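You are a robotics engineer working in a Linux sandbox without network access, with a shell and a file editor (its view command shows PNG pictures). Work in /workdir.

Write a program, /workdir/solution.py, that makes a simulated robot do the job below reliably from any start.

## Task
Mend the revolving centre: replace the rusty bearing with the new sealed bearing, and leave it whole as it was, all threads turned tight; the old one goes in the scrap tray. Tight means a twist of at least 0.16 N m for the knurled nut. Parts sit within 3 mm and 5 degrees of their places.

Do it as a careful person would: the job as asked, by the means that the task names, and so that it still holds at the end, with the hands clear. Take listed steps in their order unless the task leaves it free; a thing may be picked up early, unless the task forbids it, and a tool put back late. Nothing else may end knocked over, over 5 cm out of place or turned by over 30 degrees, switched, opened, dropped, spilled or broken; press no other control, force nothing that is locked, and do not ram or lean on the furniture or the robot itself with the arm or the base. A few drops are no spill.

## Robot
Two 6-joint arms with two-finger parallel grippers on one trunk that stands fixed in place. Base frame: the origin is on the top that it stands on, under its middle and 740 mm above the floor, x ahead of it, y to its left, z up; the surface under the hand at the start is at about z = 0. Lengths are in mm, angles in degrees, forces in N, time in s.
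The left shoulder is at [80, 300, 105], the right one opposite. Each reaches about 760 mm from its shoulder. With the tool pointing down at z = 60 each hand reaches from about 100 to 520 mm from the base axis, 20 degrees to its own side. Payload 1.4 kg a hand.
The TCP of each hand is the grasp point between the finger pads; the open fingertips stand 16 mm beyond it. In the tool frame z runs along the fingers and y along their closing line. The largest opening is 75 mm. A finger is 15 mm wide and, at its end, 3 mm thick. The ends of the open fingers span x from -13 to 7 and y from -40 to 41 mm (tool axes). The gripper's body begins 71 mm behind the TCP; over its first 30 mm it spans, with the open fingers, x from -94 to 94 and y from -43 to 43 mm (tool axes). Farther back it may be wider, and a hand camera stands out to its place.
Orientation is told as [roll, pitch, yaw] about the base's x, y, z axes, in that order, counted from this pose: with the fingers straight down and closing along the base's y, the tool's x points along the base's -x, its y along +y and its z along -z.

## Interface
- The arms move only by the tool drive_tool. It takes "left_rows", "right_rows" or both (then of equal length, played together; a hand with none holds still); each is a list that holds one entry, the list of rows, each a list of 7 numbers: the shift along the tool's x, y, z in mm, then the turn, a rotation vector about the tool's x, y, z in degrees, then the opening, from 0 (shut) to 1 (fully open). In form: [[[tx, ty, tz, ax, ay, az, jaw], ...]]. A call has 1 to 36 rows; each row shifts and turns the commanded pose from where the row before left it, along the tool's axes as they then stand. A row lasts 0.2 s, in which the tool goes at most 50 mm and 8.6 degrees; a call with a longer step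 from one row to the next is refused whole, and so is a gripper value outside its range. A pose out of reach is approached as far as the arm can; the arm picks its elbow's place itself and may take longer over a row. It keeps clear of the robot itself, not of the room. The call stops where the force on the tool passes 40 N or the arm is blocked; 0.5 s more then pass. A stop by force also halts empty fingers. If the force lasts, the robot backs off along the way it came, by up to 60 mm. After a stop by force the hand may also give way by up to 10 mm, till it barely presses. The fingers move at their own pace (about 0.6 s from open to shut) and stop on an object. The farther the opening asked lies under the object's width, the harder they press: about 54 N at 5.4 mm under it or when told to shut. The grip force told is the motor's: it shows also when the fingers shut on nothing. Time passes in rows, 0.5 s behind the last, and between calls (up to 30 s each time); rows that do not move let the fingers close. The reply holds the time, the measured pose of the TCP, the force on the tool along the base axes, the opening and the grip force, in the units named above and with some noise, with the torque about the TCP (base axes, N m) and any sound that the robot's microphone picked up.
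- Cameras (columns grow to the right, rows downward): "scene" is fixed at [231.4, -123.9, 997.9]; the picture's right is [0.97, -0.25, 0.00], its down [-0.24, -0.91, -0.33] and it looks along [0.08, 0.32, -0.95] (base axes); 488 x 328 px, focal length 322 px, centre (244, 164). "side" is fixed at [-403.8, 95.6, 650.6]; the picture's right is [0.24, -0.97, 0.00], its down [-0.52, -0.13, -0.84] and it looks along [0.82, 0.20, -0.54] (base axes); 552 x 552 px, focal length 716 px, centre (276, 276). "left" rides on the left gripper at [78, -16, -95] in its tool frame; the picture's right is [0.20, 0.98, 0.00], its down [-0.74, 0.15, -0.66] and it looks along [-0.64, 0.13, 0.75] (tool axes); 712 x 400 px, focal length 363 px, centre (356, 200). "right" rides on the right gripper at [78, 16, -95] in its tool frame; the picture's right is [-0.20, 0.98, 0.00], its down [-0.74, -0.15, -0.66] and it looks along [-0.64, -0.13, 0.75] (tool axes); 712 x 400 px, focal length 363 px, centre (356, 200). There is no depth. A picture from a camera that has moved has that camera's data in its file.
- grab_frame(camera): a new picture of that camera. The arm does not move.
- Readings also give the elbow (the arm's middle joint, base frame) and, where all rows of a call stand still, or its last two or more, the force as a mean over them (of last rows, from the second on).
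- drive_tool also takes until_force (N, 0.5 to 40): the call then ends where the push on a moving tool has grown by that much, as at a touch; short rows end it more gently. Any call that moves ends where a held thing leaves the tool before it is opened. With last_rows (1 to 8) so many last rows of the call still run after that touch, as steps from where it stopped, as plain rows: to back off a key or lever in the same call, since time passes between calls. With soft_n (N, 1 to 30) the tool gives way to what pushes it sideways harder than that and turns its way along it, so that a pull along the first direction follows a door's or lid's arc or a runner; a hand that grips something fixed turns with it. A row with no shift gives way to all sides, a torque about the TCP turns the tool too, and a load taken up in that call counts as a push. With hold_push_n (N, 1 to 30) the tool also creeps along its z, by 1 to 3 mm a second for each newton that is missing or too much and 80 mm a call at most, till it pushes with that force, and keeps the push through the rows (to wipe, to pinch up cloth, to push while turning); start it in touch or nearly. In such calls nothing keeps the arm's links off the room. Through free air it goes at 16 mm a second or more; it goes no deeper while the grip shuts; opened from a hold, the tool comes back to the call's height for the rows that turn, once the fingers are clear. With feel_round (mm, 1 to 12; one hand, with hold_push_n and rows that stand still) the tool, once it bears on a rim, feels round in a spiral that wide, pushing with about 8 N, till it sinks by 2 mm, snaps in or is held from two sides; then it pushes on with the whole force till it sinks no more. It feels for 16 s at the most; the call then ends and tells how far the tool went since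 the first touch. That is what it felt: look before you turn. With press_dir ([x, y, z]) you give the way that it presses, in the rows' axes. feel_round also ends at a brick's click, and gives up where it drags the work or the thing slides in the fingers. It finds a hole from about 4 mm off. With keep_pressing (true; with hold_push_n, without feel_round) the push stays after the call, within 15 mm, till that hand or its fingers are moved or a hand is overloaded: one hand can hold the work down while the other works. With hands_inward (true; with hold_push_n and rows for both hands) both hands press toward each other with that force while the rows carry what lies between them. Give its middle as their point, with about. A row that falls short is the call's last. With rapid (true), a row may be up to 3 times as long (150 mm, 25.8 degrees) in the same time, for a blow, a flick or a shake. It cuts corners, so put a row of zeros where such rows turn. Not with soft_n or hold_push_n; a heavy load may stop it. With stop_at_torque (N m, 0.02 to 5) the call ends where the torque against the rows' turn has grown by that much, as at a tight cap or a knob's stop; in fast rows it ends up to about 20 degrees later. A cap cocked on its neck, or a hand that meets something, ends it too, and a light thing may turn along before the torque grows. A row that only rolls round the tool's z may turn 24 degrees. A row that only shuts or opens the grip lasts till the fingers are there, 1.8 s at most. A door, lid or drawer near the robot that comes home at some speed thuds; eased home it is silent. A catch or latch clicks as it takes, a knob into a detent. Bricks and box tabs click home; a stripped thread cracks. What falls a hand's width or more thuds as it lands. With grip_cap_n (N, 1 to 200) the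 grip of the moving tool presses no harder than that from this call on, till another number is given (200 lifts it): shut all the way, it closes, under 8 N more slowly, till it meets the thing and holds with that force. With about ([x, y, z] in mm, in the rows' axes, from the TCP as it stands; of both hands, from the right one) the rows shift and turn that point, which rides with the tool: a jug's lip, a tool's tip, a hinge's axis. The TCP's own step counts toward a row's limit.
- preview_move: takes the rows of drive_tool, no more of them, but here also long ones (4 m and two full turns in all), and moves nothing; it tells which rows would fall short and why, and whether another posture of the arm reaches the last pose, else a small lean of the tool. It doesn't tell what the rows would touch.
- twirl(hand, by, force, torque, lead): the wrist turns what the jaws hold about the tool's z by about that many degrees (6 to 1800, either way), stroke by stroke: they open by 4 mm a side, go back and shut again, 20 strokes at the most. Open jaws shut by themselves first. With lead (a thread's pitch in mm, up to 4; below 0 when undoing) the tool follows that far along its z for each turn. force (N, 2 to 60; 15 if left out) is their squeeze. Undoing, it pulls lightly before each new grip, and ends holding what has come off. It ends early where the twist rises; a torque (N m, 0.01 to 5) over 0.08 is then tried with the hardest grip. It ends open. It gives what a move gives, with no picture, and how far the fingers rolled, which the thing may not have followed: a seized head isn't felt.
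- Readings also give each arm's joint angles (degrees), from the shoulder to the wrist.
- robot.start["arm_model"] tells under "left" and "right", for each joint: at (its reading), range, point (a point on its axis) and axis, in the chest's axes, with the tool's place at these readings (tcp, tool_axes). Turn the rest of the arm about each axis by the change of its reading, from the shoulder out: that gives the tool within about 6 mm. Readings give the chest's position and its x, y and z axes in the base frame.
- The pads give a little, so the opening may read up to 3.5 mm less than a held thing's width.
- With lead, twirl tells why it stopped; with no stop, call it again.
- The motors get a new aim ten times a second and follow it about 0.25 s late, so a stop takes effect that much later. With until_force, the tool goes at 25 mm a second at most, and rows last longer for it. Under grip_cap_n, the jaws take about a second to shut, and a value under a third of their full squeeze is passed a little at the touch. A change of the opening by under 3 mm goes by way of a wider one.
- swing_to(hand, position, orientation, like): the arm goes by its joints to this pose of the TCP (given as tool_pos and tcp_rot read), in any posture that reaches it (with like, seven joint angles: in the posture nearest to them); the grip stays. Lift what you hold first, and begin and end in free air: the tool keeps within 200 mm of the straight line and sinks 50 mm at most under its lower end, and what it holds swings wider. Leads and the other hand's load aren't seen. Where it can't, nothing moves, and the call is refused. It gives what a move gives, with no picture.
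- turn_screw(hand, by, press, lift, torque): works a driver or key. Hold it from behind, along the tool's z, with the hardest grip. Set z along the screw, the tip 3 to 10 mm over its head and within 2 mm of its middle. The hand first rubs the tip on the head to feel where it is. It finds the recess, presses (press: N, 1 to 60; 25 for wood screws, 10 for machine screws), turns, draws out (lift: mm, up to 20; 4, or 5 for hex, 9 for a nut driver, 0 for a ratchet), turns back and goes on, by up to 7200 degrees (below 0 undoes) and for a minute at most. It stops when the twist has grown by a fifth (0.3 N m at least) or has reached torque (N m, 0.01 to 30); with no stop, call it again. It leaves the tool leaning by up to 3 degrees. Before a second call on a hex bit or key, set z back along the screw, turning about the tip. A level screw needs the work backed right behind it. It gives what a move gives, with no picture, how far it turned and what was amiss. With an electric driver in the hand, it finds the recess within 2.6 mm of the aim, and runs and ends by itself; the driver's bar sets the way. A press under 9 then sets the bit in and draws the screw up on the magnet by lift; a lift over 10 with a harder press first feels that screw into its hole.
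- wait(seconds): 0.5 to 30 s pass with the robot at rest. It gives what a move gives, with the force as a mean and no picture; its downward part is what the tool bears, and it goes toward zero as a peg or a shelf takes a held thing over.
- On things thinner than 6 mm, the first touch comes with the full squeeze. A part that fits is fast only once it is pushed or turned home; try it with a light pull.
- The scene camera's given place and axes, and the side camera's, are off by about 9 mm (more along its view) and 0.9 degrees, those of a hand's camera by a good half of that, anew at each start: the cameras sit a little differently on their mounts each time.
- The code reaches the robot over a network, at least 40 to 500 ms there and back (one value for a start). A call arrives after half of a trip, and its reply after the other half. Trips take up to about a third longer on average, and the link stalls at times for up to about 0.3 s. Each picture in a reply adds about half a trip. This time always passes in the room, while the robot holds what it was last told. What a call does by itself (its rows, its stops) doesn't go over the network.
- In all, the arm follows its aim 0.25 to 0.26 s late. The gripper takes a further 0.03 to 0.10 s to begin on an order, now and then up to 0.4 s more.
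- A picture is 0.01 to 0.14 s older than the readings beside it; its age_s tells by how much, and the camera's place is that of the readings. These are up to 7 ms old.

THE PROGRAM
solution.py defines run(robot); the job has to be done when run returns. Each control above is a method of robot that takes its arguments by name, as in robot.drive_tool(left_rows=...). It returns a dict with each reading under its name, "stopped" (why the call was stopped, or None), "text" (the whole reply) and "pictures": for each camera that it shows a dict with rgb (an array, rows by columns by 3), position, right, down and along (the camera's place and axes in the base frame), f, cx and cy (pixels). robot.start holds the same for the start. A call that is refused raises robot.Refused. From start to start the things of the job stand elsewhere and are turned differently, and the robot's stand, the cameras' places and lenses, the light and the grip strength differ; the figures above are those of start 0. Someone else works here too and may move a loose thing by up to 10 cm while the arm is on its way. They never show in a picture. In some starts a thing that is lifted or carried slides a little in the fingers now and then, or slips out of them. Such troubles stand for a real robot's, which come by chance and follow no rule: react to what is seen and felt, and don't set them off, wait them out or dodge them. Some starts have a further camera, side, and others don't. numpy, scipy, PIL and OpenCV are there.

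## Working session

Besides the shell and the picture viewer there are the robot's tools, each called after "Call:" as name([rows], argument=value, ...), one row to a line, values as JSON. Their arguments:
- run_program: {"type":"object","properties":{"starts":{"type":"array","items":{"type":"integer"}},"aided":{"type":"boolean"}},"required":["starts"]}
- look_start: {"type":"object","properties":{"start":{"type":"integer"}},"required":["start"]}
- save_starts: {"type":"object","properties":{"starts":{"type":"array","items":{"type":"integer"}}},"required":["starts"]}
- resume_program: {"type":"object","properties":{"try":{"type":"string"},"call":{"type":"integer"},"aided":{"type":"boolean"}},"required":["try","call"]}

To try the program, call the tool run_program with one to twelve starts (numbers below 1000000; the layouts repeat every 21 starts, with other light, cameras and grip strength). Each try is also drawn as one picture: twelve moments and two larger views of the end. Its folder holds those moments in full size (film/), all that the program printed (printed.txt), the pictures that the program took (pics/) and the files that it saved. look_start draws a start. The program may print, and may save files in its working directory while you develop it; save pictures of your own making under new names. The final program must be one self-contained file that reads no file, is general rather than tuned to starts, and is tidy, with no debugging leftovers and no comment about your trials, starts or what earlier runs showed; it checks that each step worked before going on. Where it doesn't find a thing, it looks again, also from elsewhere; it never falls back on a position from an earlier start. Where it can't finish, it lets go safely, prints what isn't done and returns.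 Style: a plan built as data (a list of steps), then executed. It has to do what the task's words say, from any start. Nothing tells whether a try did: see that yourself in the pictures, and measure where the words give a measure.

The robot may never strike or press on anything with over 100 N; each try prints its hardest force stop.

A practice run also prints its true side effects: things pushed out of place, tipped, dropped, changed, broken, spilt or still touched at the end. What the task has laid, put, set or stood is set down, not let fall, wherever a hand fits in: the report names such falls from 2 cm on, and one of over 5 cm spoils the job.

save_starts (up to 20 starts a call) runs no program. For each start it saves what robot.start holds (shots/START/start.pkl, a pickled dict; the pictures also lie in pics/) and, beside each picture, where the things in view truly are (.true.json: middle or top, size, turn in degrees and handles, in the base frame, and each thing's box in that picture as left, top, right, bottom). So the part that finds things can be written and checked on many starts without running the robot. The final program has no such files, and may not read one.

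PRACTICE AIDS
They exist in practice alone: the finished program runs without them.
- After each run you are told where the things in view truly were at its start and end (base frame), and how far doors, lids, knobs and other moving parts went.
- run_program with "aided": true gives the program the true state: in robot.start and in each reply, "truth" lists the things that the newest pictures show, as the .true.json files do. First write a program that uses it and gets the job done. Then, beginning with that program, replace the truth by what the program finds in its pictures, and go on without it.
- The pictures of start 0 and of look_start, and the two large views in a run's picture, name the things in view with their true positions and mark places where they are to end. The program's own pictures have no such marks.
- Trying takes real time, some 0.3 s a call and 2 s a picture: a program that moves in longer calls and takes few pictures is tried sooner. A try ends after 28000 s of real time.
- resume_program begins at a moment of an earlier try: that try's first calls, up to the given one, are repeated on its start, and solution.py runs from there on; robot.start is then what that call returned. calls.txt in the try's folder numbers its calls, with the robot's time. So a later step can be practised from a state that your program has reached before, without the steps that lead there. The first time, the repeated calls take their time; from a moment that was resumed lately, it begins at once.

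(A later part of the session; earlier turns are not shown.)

View /workdir/v/m222.png

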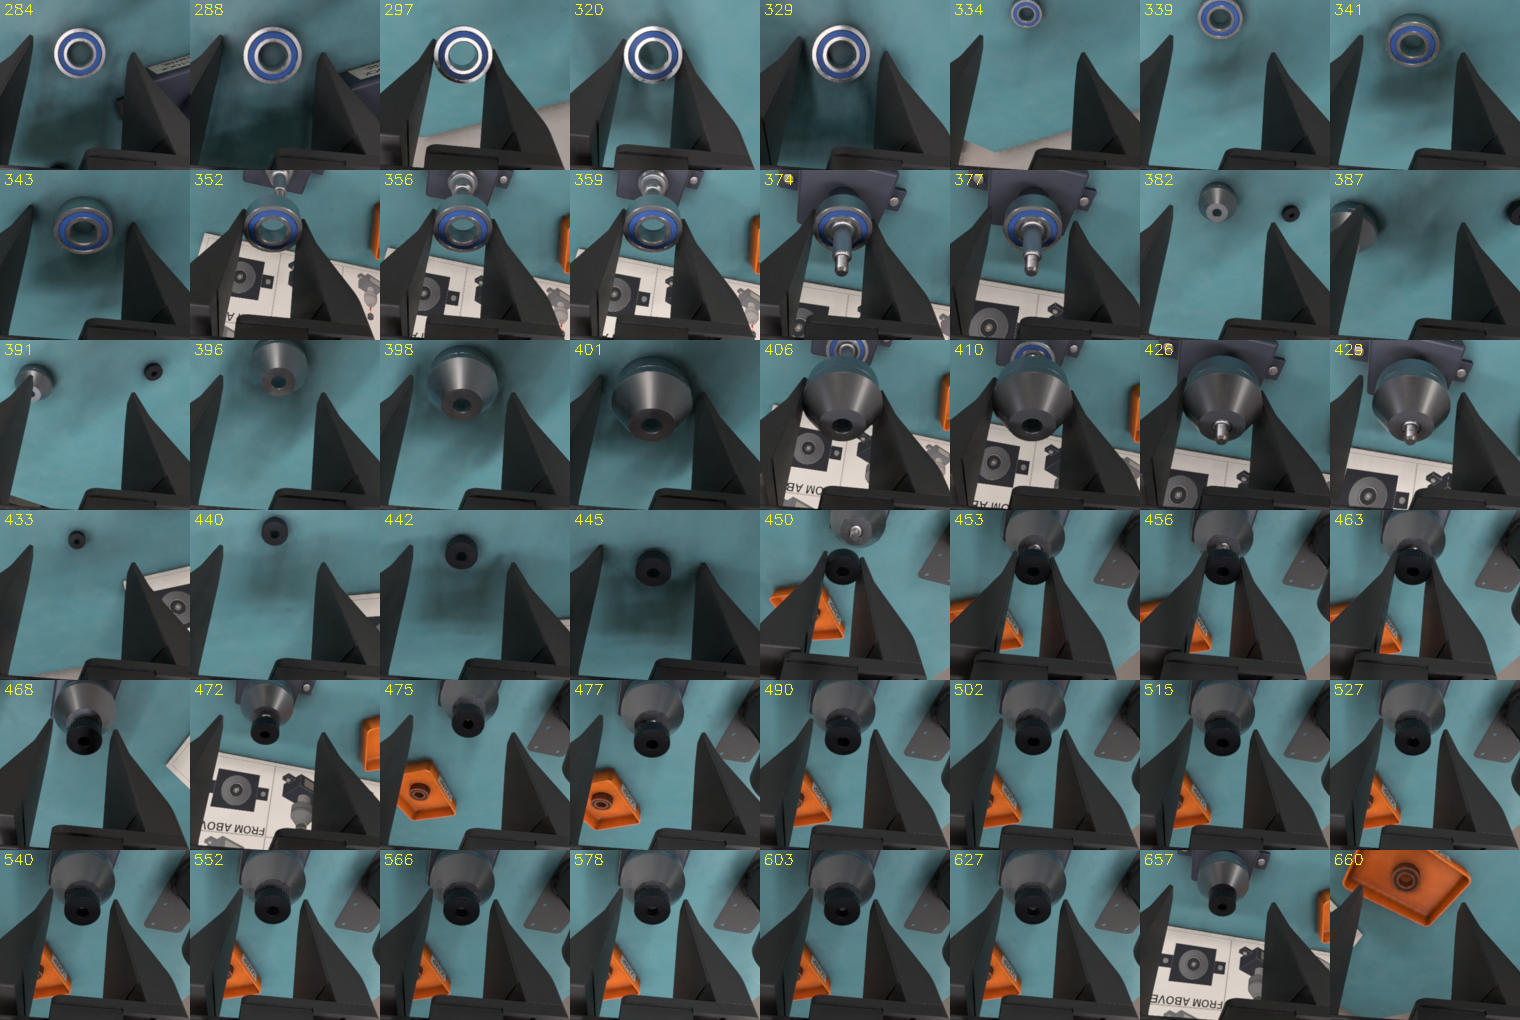

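```bash
cd /workdir; cmp solution.py dev/final_d.py
```

```text
(no output)
```

Call:
run_program(starts=[229,230,231,232,233,234,235,236,237,238,239,240], aided=false)

```text
start 229: the program ran to its end; ended at 1210 s after 481 calls; force stops 0; side effects: none; picture: runs/055_start229/film.png
truly, at the start (base frame, mm): sealed bearing middle [305.0, 129.0, 8.0], turned 71.0 degrees; cone head middle [265.0, 300.0, 79.0], turned -90.0 degrees; knurled nut middle [265.0, 300.0, 108.0], turned -90.0 degrees; scrap top [141.0, 539.0, 4.0], turned -96.0 degrees; leaflet middle [536.0, 321.0, 133.0], turned -90.0 degrees; scrap tray middle [141.0, 539.0, 15.0], turned -96.0 degrees
truly, at the end (base frame, mm): sealed bearing middle [265.0, 300.0, 66.0], turned 107.0 degrees; cone head middle [265.0, 300.0, 79.0], turned -89.0 degrees; knurled nut middle [265.0, 300.0, 108.0], turned 59.0 degrees; rusty bearing middle [147.0, 540.0, 12.0], turned -20.0 degrees; scrap top [141.0, 539.0, 4.0], turned -96.0 degrees; scrap tray middle [141.0, 539.0, 15.0], turned -96.0 degrees
Done: find the revolving centre.
Done: unscrew the nut and lay it aside.
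Done: lift the cone head off and lay it aside.
Done: put the rusty bearing in the scrap tray.
Done: fit the sealed bearing.
Done: put the cone head back.
Done: put the nut on its thread.
The nut bears a twist of 0.39 N m.
Done: turn the nut tight.
Done: check that the rusty bearing is still in the tray.
Done: take the hand away.

start 230: the program ran to its end; ended at 1291 s after 523 calls; force stops 0; side effects: none; picture: runs/055_start230/film.png
truly, at the start (base frame, mm): sealed bearing middle [325.0, 122.0, 8.0], turned 45.0 degrees; cone head middle [265.0, 200.0, 79.0], turned -90.0 degrees; knurled nut middle [265.0, 200.0, 108.0], turned -90.0 degrees; scrap top [242.0, 386.0, 4.0], turned -83.0 degrees; leaflet middle [528.0, 224.0, 133.0], turned -89.0 degrees; scrap tray middle [242.0, 386.0, 15.0], turned -83.0 degrees
truly, at the end (base frame, mm): sealed bearing middle [265.0, 200.0, 66.0], turned 126.0 degrees; cone head middle [265.0, 200.0, 79.0], turned -86.0 degrees; knurled nut middle [265.0, 200.0, 108.0], turned 74.0 degrees; rusty bearing middle [241.0, 390.0, 12.0], turned -30.0 degrees; scrap top [242.0, 386.0, 4.0], turned -83.0 degrees; scrap tray middle [242.0, 386.0, 15.0], turned -83.0 degrees
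Done: find the revolving centre.
Done: unscrew the nut and lay it aside.
Done: lift the cone head off and lay it aside.
Done: put the rusty bearing in the scrap tray.
Setback in 'fit the sealed bearing': the part isn't where it was.
Done: fit the sealed bearing.
Done: put the cone head back.
Done: put the nut on its thread.
The nut bears a twist of 0.45 N m.
Done: turn the nut tight.
Done: check that the rusty bearing is still in the tray.
Done: take the hand away.

start 231: the program ran to its end; ended at 1184 s after 496 calls; force stops 0; side effects: none; picture: runs/055_start231/film.png
truly, at the start (base frame, mm): sealed bearing middle [240.0, 224.0, 8.0], turned 142.0 degrees; cone head middle [293.0, 131.0, 79.0], turned -135.0 degrees; knurled nut middle [293.0, 131.0, 108.0], turned -135.0 degrees; scrap top [401.0, 318.0, 4.0], turned -132.0 degrees; scrap tray middle [401.0, 318.0, 15.0], turned -132.0 degrees; leaflet middle [518.0, 10.0, 133.0], turned -147.0 degrees
truly, at the end (base frame, mm): sealed bearing middle [293.0, 131.0, 66.0], turned 29.0 degrees; cone head middle [293.0, 131.0, 79.0], turned -135.0 degrees; knurled nut middle [293.0, 131.0, 108.0], turned 7.0 degrees; rusty bearing middle [411.0, 310.0, 12.0], turned -97.0 degrees; scrap top [402.0, 313.0, 4.0], turned -134.0 degrees; scrap tray middle [402.0, 313.0, 15.0], turned -134.0 degrees
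Done: find the revolving centre.
Done: unscrew the nut and lay it aside.
Done: lift the cone head off and lay it aside.
Done: put the rusty bearing in the scrap tray.
Done: fit the sealed bearing.
Done: put the cone head back.
Done: put the nut on its thread.
The nut bears a twist of 0.42 N m.
Done: turn the nut tight.
Done: check that the rusty bearing is still in the tray.
Done: take the hand away.

start 232: the program ran to its end; ended at 1176 s after 498 calls; force stops 0; side effects: none; picture: runs/055_start232/film.png
truly, at the start (base frame, mm): sealed bearing middle [229.0, 244.0, 8.0], turned 72.0 degrees; cone head middle [364.0, 202.0, 79.0], turned -135.0 degrees; knurled nut middle [364.0, 202.0, 108.0], turned -135.0 degrees; scrap top [460.0, 441.0, 4.0], turned -143.0 degrees; scrap tray middle [460.0, 441.0, 15.0], turned -143.0 degrees; leaflet middle [609.0, 56.0, 133.0], turned -148.0 degrees
truly, at the end (base frame, mm): sealed bearing middle [364.0, 201.0, 66.0], turned 61.0 degrees; cone head middle [364.0, 201.0, 79.0], turned -137.0 degrees; knurled nut middle [364.0, 202.0, 108.0], turned 52.0 degrees; rusty bearing middle [463.0, 446.0, 12.0], turned -98.0 degrees; scrap top [460.0, 441.0, 4.0], turned -143.0 degrees; scrap tray middle [460.0, 441.0, 15.0], turned -143.0 degrees
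Done: find the revolving centre.
Done: unscrew the nut and lay it aside.
Done: lift the cone head off and lay it aside.
Done: put the rusty bearing in the scrap tray.
Done: fit the sealed bearing.
Done: put the cone head back.
Done: put the nut on its thread.
The nut bears a twist of 0.51 N m.
Done: turn the nut tight.
Done: check that the rusty bearing is still in the tray.
Done: take the hand away.

start 233: the program ran to its end; ended at 1168 s after 565 calls; force stops 0; side effects: none; picture: runs/055_start233/film.png
truly, at the start (base frame, mm): sealed bearing middle [345.0, 157.0, 8.0], turned 10.0 degrees; cone head middle [265.0, 250.0, 79.0], turned -90.0 degrees; knurled nut middle [265.0, 250.0, 108.0], turned -90.0 degrees; scrap top [332.0, 455.0, 4.0], turned -96.0 degrees; leaflet middle [566.0, 237.0, 133.0], turned -98.0 degrees; scrap tray middle [332.0, 455.0, 15.0], turned -96.0 degrees
truly, at the end (base frame, mm): sealed bearing middle [265.0, 250.0, 66.0], turned 13.0 degrees; cone head middle [265.0, 250.0, 79.0], turned -95.0 degrees; knurled nut middle [265.0, 250.0, 108.0], turned 61.0 degrees; rusty bearing middle [338.0, 458.0, 12.0], turned -47.0 degrees; scrap top [332.0, 455.0, 4.0], turned -96.0 degrees; scrap tray middle [332.0, 455.0, 15.0], turned -96.0 degrees
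Done: find the revolving centre.
Done: unscrew the nut and lay it aside.
Setback in 'lift the cone head off and lay it aside': stopped in row 7 (left hand): the held thing left the tool; the commanded pose is now the measured one.
Done: lift the cone head off and lay it aside.
Done: put the rusty bearing in the scrap tray.
Done: fit the sealed bearing.
Setback in 'put the cone head back': stopped in row 11 (left hand): the held thing left the tool; the commanded pose is now the measured one.
Setback in 'put the cone head back': stopped in row 12 (left hand): the held thing left the tool; the commanded pose is now the measured one.
Done: put the cone head back.
Done: put the nut on its thread.
The nut bears a twist of 0.40 N m.
Done: turn the nut tight.
Done: check that the rusty bearing is still in the tray.
Done: take the hand away.

start 234: the program ran to its end; ended at 1155 s after 572 calls; force stops 0; side effects: none; picture: runs/055_start234/film.png
truly, at the start (base frame, mm): sealed bearing middle [123.0, -179.0, 8.0], turned 45.0 degrees; cone head middle [265.0, 50.0, 79.0], turned -90.0 degrees; knurled nut middle [265.0, 50.0, 108.0], turned -90.0 degrees; scrap top [261.0, 283.0, 4.0], turned -59.0 degrees; scrap tray middle [261.0, 283.0, 15.0], turned -59.0 degrees; leaflet middle [515.0, -34.0, 133.0], turned -100.0 degrees
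truly, at the end (base frame, mm): sealed bearing middle [265.0, 50.0, 66.0], turned -125.0 degrees; cone head middle [265.0, 50.0, 79.0], turned -101.0 degrees; knurled nut middle [265.0, 50.0, 108.0], turned 71.0 degrees; rusty bearing middle [264.0, 288.0, 12.0], turned -43.0 degrees; scrap top [261.0, 283.0, 4.0], turned -59.0 degrees; scrap tray middle [261.0, 283.0, 15.0], turned -59.0 degrees
Done: find the revolving centre.
Done: unscrew the nut and lay it aside.
Done: lift the cone head off and lay it aside.
Done: put the rusty bearing in the scrap tray.
Done: fit the sealed bearing.
Done: put the cone head back.
Done: put the nut on its thread.
The nut bears a twist of 0.44 N m.
Done: turn the nut tight.
Done: check that the rusty bearing is still in the tray.
Done: take the hand away.

start 235: the program ran to its end; ended at 1002 s after 525 calls; force stops 0; side effects: none; picture: runs/055_start235/film.png
truly, at the start (base frame, mm): sealed bearing middle [215.0, 98.0, 8.0], turned 103.0 degrees; cone head middle [265.0, 250.0, 79.0], turned -90.0 degrees; knurled nut middle [265.0, 250.0, 108.0], turned -90.0 degrees; scrap top [188.0, 511.0, 4.0], turned -115.0 degrees; leaflet middle [521.0, 117.0, 133.0], turned -84.0 degrees; scrap tray middle [188.0, 511.0, 15.0], turned -115.0 degrees
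truly, at the end (base frame, mm): sealed bearing middle [265.0, 250.0, 66.0], turned 140.0 degrees; cone head middle [265.0, 250.0, 79.0], turned -91.0 degrees; knurled nut middle [265.0, 250.0, 108.0], turned 73.0 degrees; rusty bearing middle [188.0, 512.0, 12.0], turned -21.0 degrees; scrap top [187.0, 511.0, 4.0], turned -114.0 degrees; scrap tray middle [187.0, 511.0, 15.0], turned -114.0 degrees
Done: find the revolving centre.
Done: unscrew the nut and lay it aside.
Done: lift the cone head off and lay it aside.
Done: put the rusty bearing in the scrap tray.
Done: fit the sealed bearing.
Done: put the cone head back.
Done: put the nut on its thread.
The nut bears a twist of 0.42 N m.
Done: turn the nut tight.
Done: check that the rusty bearing is still in the tray.
Done: take the hand away.

start 236: the program ran to its end; ended at 1218 s after 529 calls; force stops 0; side effects: none; picture: runs/055_start236/film.png
truly, at the start (base frame, mm): sealed bearing middle [256.0, 93.0, 8.0], turned 35.0 degrees; cone head middle [265.0, 200.0, 79.0], turned -90.0 degrees; knurled nut middle [265.0, 200.0, 108.0], turned -90.0 degrees; scrap top [292.0, 488.0, 4.0], turned -102.0 degrees; scrap tray middle [292.0, 488.0, 15.0], turned -102.0 degrees; leaflet middle [528.0, 126.0, 133.0], turned -72.0 degrees
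truly, at the end (base frame, mm): sealed bearing middle [265.0, 200.0, 66.0], turned 65.0 degrees; cone head middle [265.0, 200.0, 79.0], turned -104.0 degrees; knurled nut middle [265.0, 200.0, 108.0], turned 54.0 degrees; rusty bearing middle [291.0, 487.0, 12.0], turned -23.0 degrees; scrap top [292.0, 488.0, 4.0], turned -102.0 degrees; scrap tray middle [292.0, 488.0, 15.0], turned -102.0 degrees
Done: find the revolving centre.
Done: unscrew the nut and lay it aside.
Done: lift the cone head off and lay it aside.
Done: put the rusty bearing in the scrap tray.
Done: fit the sealed bearing.
Looking further: the part isn't where it was.
Looking further: the part isn't where it was.
Done: put the cone head back.
Done: put the nut on its thread.
The nut bears a twist of 0.49 N m.
Done: turn the nut tight.
Done: check that the rusty bearing is still in the tray.
Done: take the hand away.

start 237: the program ran to its end; ended at 1110 s after 504 calls; force stops 0; side effects: none; picture: runs/055_start237/film.png
truly, at the start (base frame, mm): sealed bearing middle [286.0, 70.0, 8.0], turned -163.0 degrees; cone head middle [265.0, 300.0, 79.0], turned -90.0 degrees; knurled nut middle [265.0, 300.0, 108.0], turned -90.0 degrees; scrap top [276.0, 518.0, 4.0], turned -91.0 degrees; leaflet middle [560.0, 281.0, 133.0], turned -76.0 degrees; scrap tray middle [276.0, 518.0, 15.0], turned -91.0 degrees
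truly, at the end (base frame, mm): sealed bearing middle [265.0, 300.0, 66.0], turned -116.0 degrees; cone head middle [265.0, 300.0, 79.0], turned -90.0 degrees; knurled nut middle [265.0, 300.0, 108.0], turned 59.0 degrees; rusty bearing middle [282.0, 526.0, 12.0], turned -44.0 degrees; scrap top [276.0, 518.0, 4.0], turned -91.0 degrees; scrap tray middle [276.0, 518.0, 15.0], turned -91.0 degrees
Done: find the revolving centre.
Done: unscrew the nut and lay it aside.
Done: lift the cone head off and lay it aside.
Done: put the rusty bearing in the scrap tray.
Done: fit the sealed bearing.
Done: put the cone head back.
Done: put the nut on its thread.
The nut bears a twist of 0.49 N m.
Done: turn the nut tight.
Done: check that the rusty bearing is still in the tray.
Done: take the hand away.

start 238: the program ran to its end; ended at 1122 s after 526 calls; force stops 0; side effects: none; picture: runs/055_start238/film.png
truly, at the start (base frame, mm): sealed bearing middle [244.0, 167.0, 8.0], turned 41.0 degrees; cone head middle [364.0, 202.0, 79.0], turned -135.0 degrees; knurled nut middle [364.0, 202.0, 108.0], turned -135.0 degrees; scrap top [506.0, 325.0, 4.0], turned -122.0 degrees; scrap tray middle [506.0, 325.0, 15.0], turned -122.0 degrees; leaflet middle [622.0, 69.0, 133.0], turned -145.0 degrees
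truly, at the end (base frame, mm): sealed bearing middle [364.0, 202.0, 66.0], turned 89.0 degrees; cone head middle [364.0, 201.0, 79.0], turned 138.0 degrees; knurled nut middle [364.0, 202.0, 108.0], turned 17.0 degrees; rusty bearing middle [508.0, 326.0, 12.0], turned -114.0 degrees; scrap top [506.0, 325.0, 4.0], turned -122.0 degrees
Done: find the revolving centre.
Done: unscrew the nut and lay it aside.
Done: lift the cone head off and lay it aside.
Done: put the rusty bearing in the scrap tray.
Done: fit the sealed bearing.
Done: put the cone head back.
Done: put the nut on its thread.
The nut bears a twist of 0.36 N m.
Done: turn the nut tight.
Done: check that the rusty bearing is still in the tray.
Done: take the hand away.

start 239: the program ran to its end; ended at 1138 s after 546 calls; force stops 0; side effects: none; picture: runs/055_start239/film.png
truly, at the start (base frame, mm): sealed bearing middle [87.0, 52.0, 8.0], turned -157.0 degrees; cone head middle [265.0, 250.0, 79.0], turned -90.0 degrees; knurled nut middle [265.0, 250.0, 108.0], turned -90.0 degrees; scrap top [151.0, 469.0, 4.0], turned -78.0 degrees; leaflet middle [553.0, 243.0, 133.0], turned -87.0 degrees; scrap tray middle [151.0, 469.0, 15.0], turned -78.0 degrees
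truly, at the end (base frame, mm): sealed bearing middle [265.0, 250.0, 66.0], turned -156.0 degrees; cone head middle [265.0, 250.0, 79.0], turned -90.0 degrees; knurled nut middle [265.0, 250.0, 108.0], turned -20.0 degrees; rusty bearing middle [154.0, 472.0, 12.0], turned -14.0 degrees; scrap top [151.0, 469.0, 4.0], turned -78.0 degrees; scrap tray middle [151.0, 469.0, 15.0], turned -78.0 degrees
Done: find the revolving centre.
Done: unscrew the nut and lay it aside.
Done: lift the cone head off and lay it aside.
Done: put the rusty bearing in the scrap tray.
Done: fit the sealed bearing.
Done: put the cone head back.
Setback in 'put the nut on its thread': the part isn't where it was.
Looking further: the part isn't where it was.
Looking further: the part isn't where it was.
Done: put the nut on its thread.
The nut bears a twist of 0.41 N m.
Done: turn the nut tight.
Done: check that the rusty bearing is still in the tray.
Done: take the hand away.

start 240: the program ran to its end; ended at 1173 s after 538 calls; force stops 0; side effects: none; picture: runs/055_start240/film.png
truly, at the start (base frame, mm): sealed bearing middle [124.0, 56.0, 8.0], turned 125.0 degrees; cone head middle [215.0, 300.0, 79.0], turned -90.0 degrees; knurled nut middle [215.0, 300.0, 108.0], turned -90.0 degrees; scrap top [201.0, 588.0, 4.0], turned -80.0 degrees; leaflet middle [449.0, 311.0, 133.0], turned -92.0 degrees; scrap tray middle [201.0, 588.0, 15.0], turned -80.0 degrees
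truly, at the end (base frame, mm): sealed bearing middle [215.0, 300.0, 66.0], turned -160.0 degrees; cone head middle [215.0, 300.0, 79.0], turned -168.0 degrees; knurled nut middle [215.0, 300.0, 108.0], turned 51.0 degrees; rusty bearing middle [204.0, 593.0, 12.0], turned -27.0 degrees; scrap top [201.0, 588.0, 4.0], turned -80.0 degrees; scrap tray middle [201.0, 588.0, 15.0], turned -80.0 degrees; leaflet middle [449.0, 311.0, 133.0], turned -92.0 degrees
Done: find the revolving centre.
Done: unscrew the nut and lay it aside.
Done: lift the cone head off and lay it aside.
Done: put the rusty bearing in the scrap tray.
Done: fit the sealed bearing.
Setback in 'put the cone head back': the part isn't where it was.
Done: put the cone head back.
Setback in 'put the nut on its thread': the part catches on the spindle.
Setback in 'put the nut on its thread': the part catches on the spindle.
Done: put the nut on its thread.
The nut bears a twist of 0.50 N m.
Done: turn the nut tight.
Done: check that the rusty bearing is still in the tray.
Done: take the hand away.
```

```bash
cd /workdir; cmp solution.py runs/055_start240/solution.py && echo same; grep -nE "truth|pickle|imwrite|import os|[^.f] open\(" solution.py; grep -h "bears a twist" runs/05[45]_*/printed.txt | sort | sed -n '1p;$p'; grep -l "isn't where" runs/05[45]_*/printed.txt | wc -l; grep -c "left the tool" runs/05[45]_*/printed.txt | grep -v ':0'
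```

```text
same
The nut bears a twist of 0.36 N m.
The nut bears a twist of 0.51 N m.
9
runs/055_start233/printed.txt:3
```

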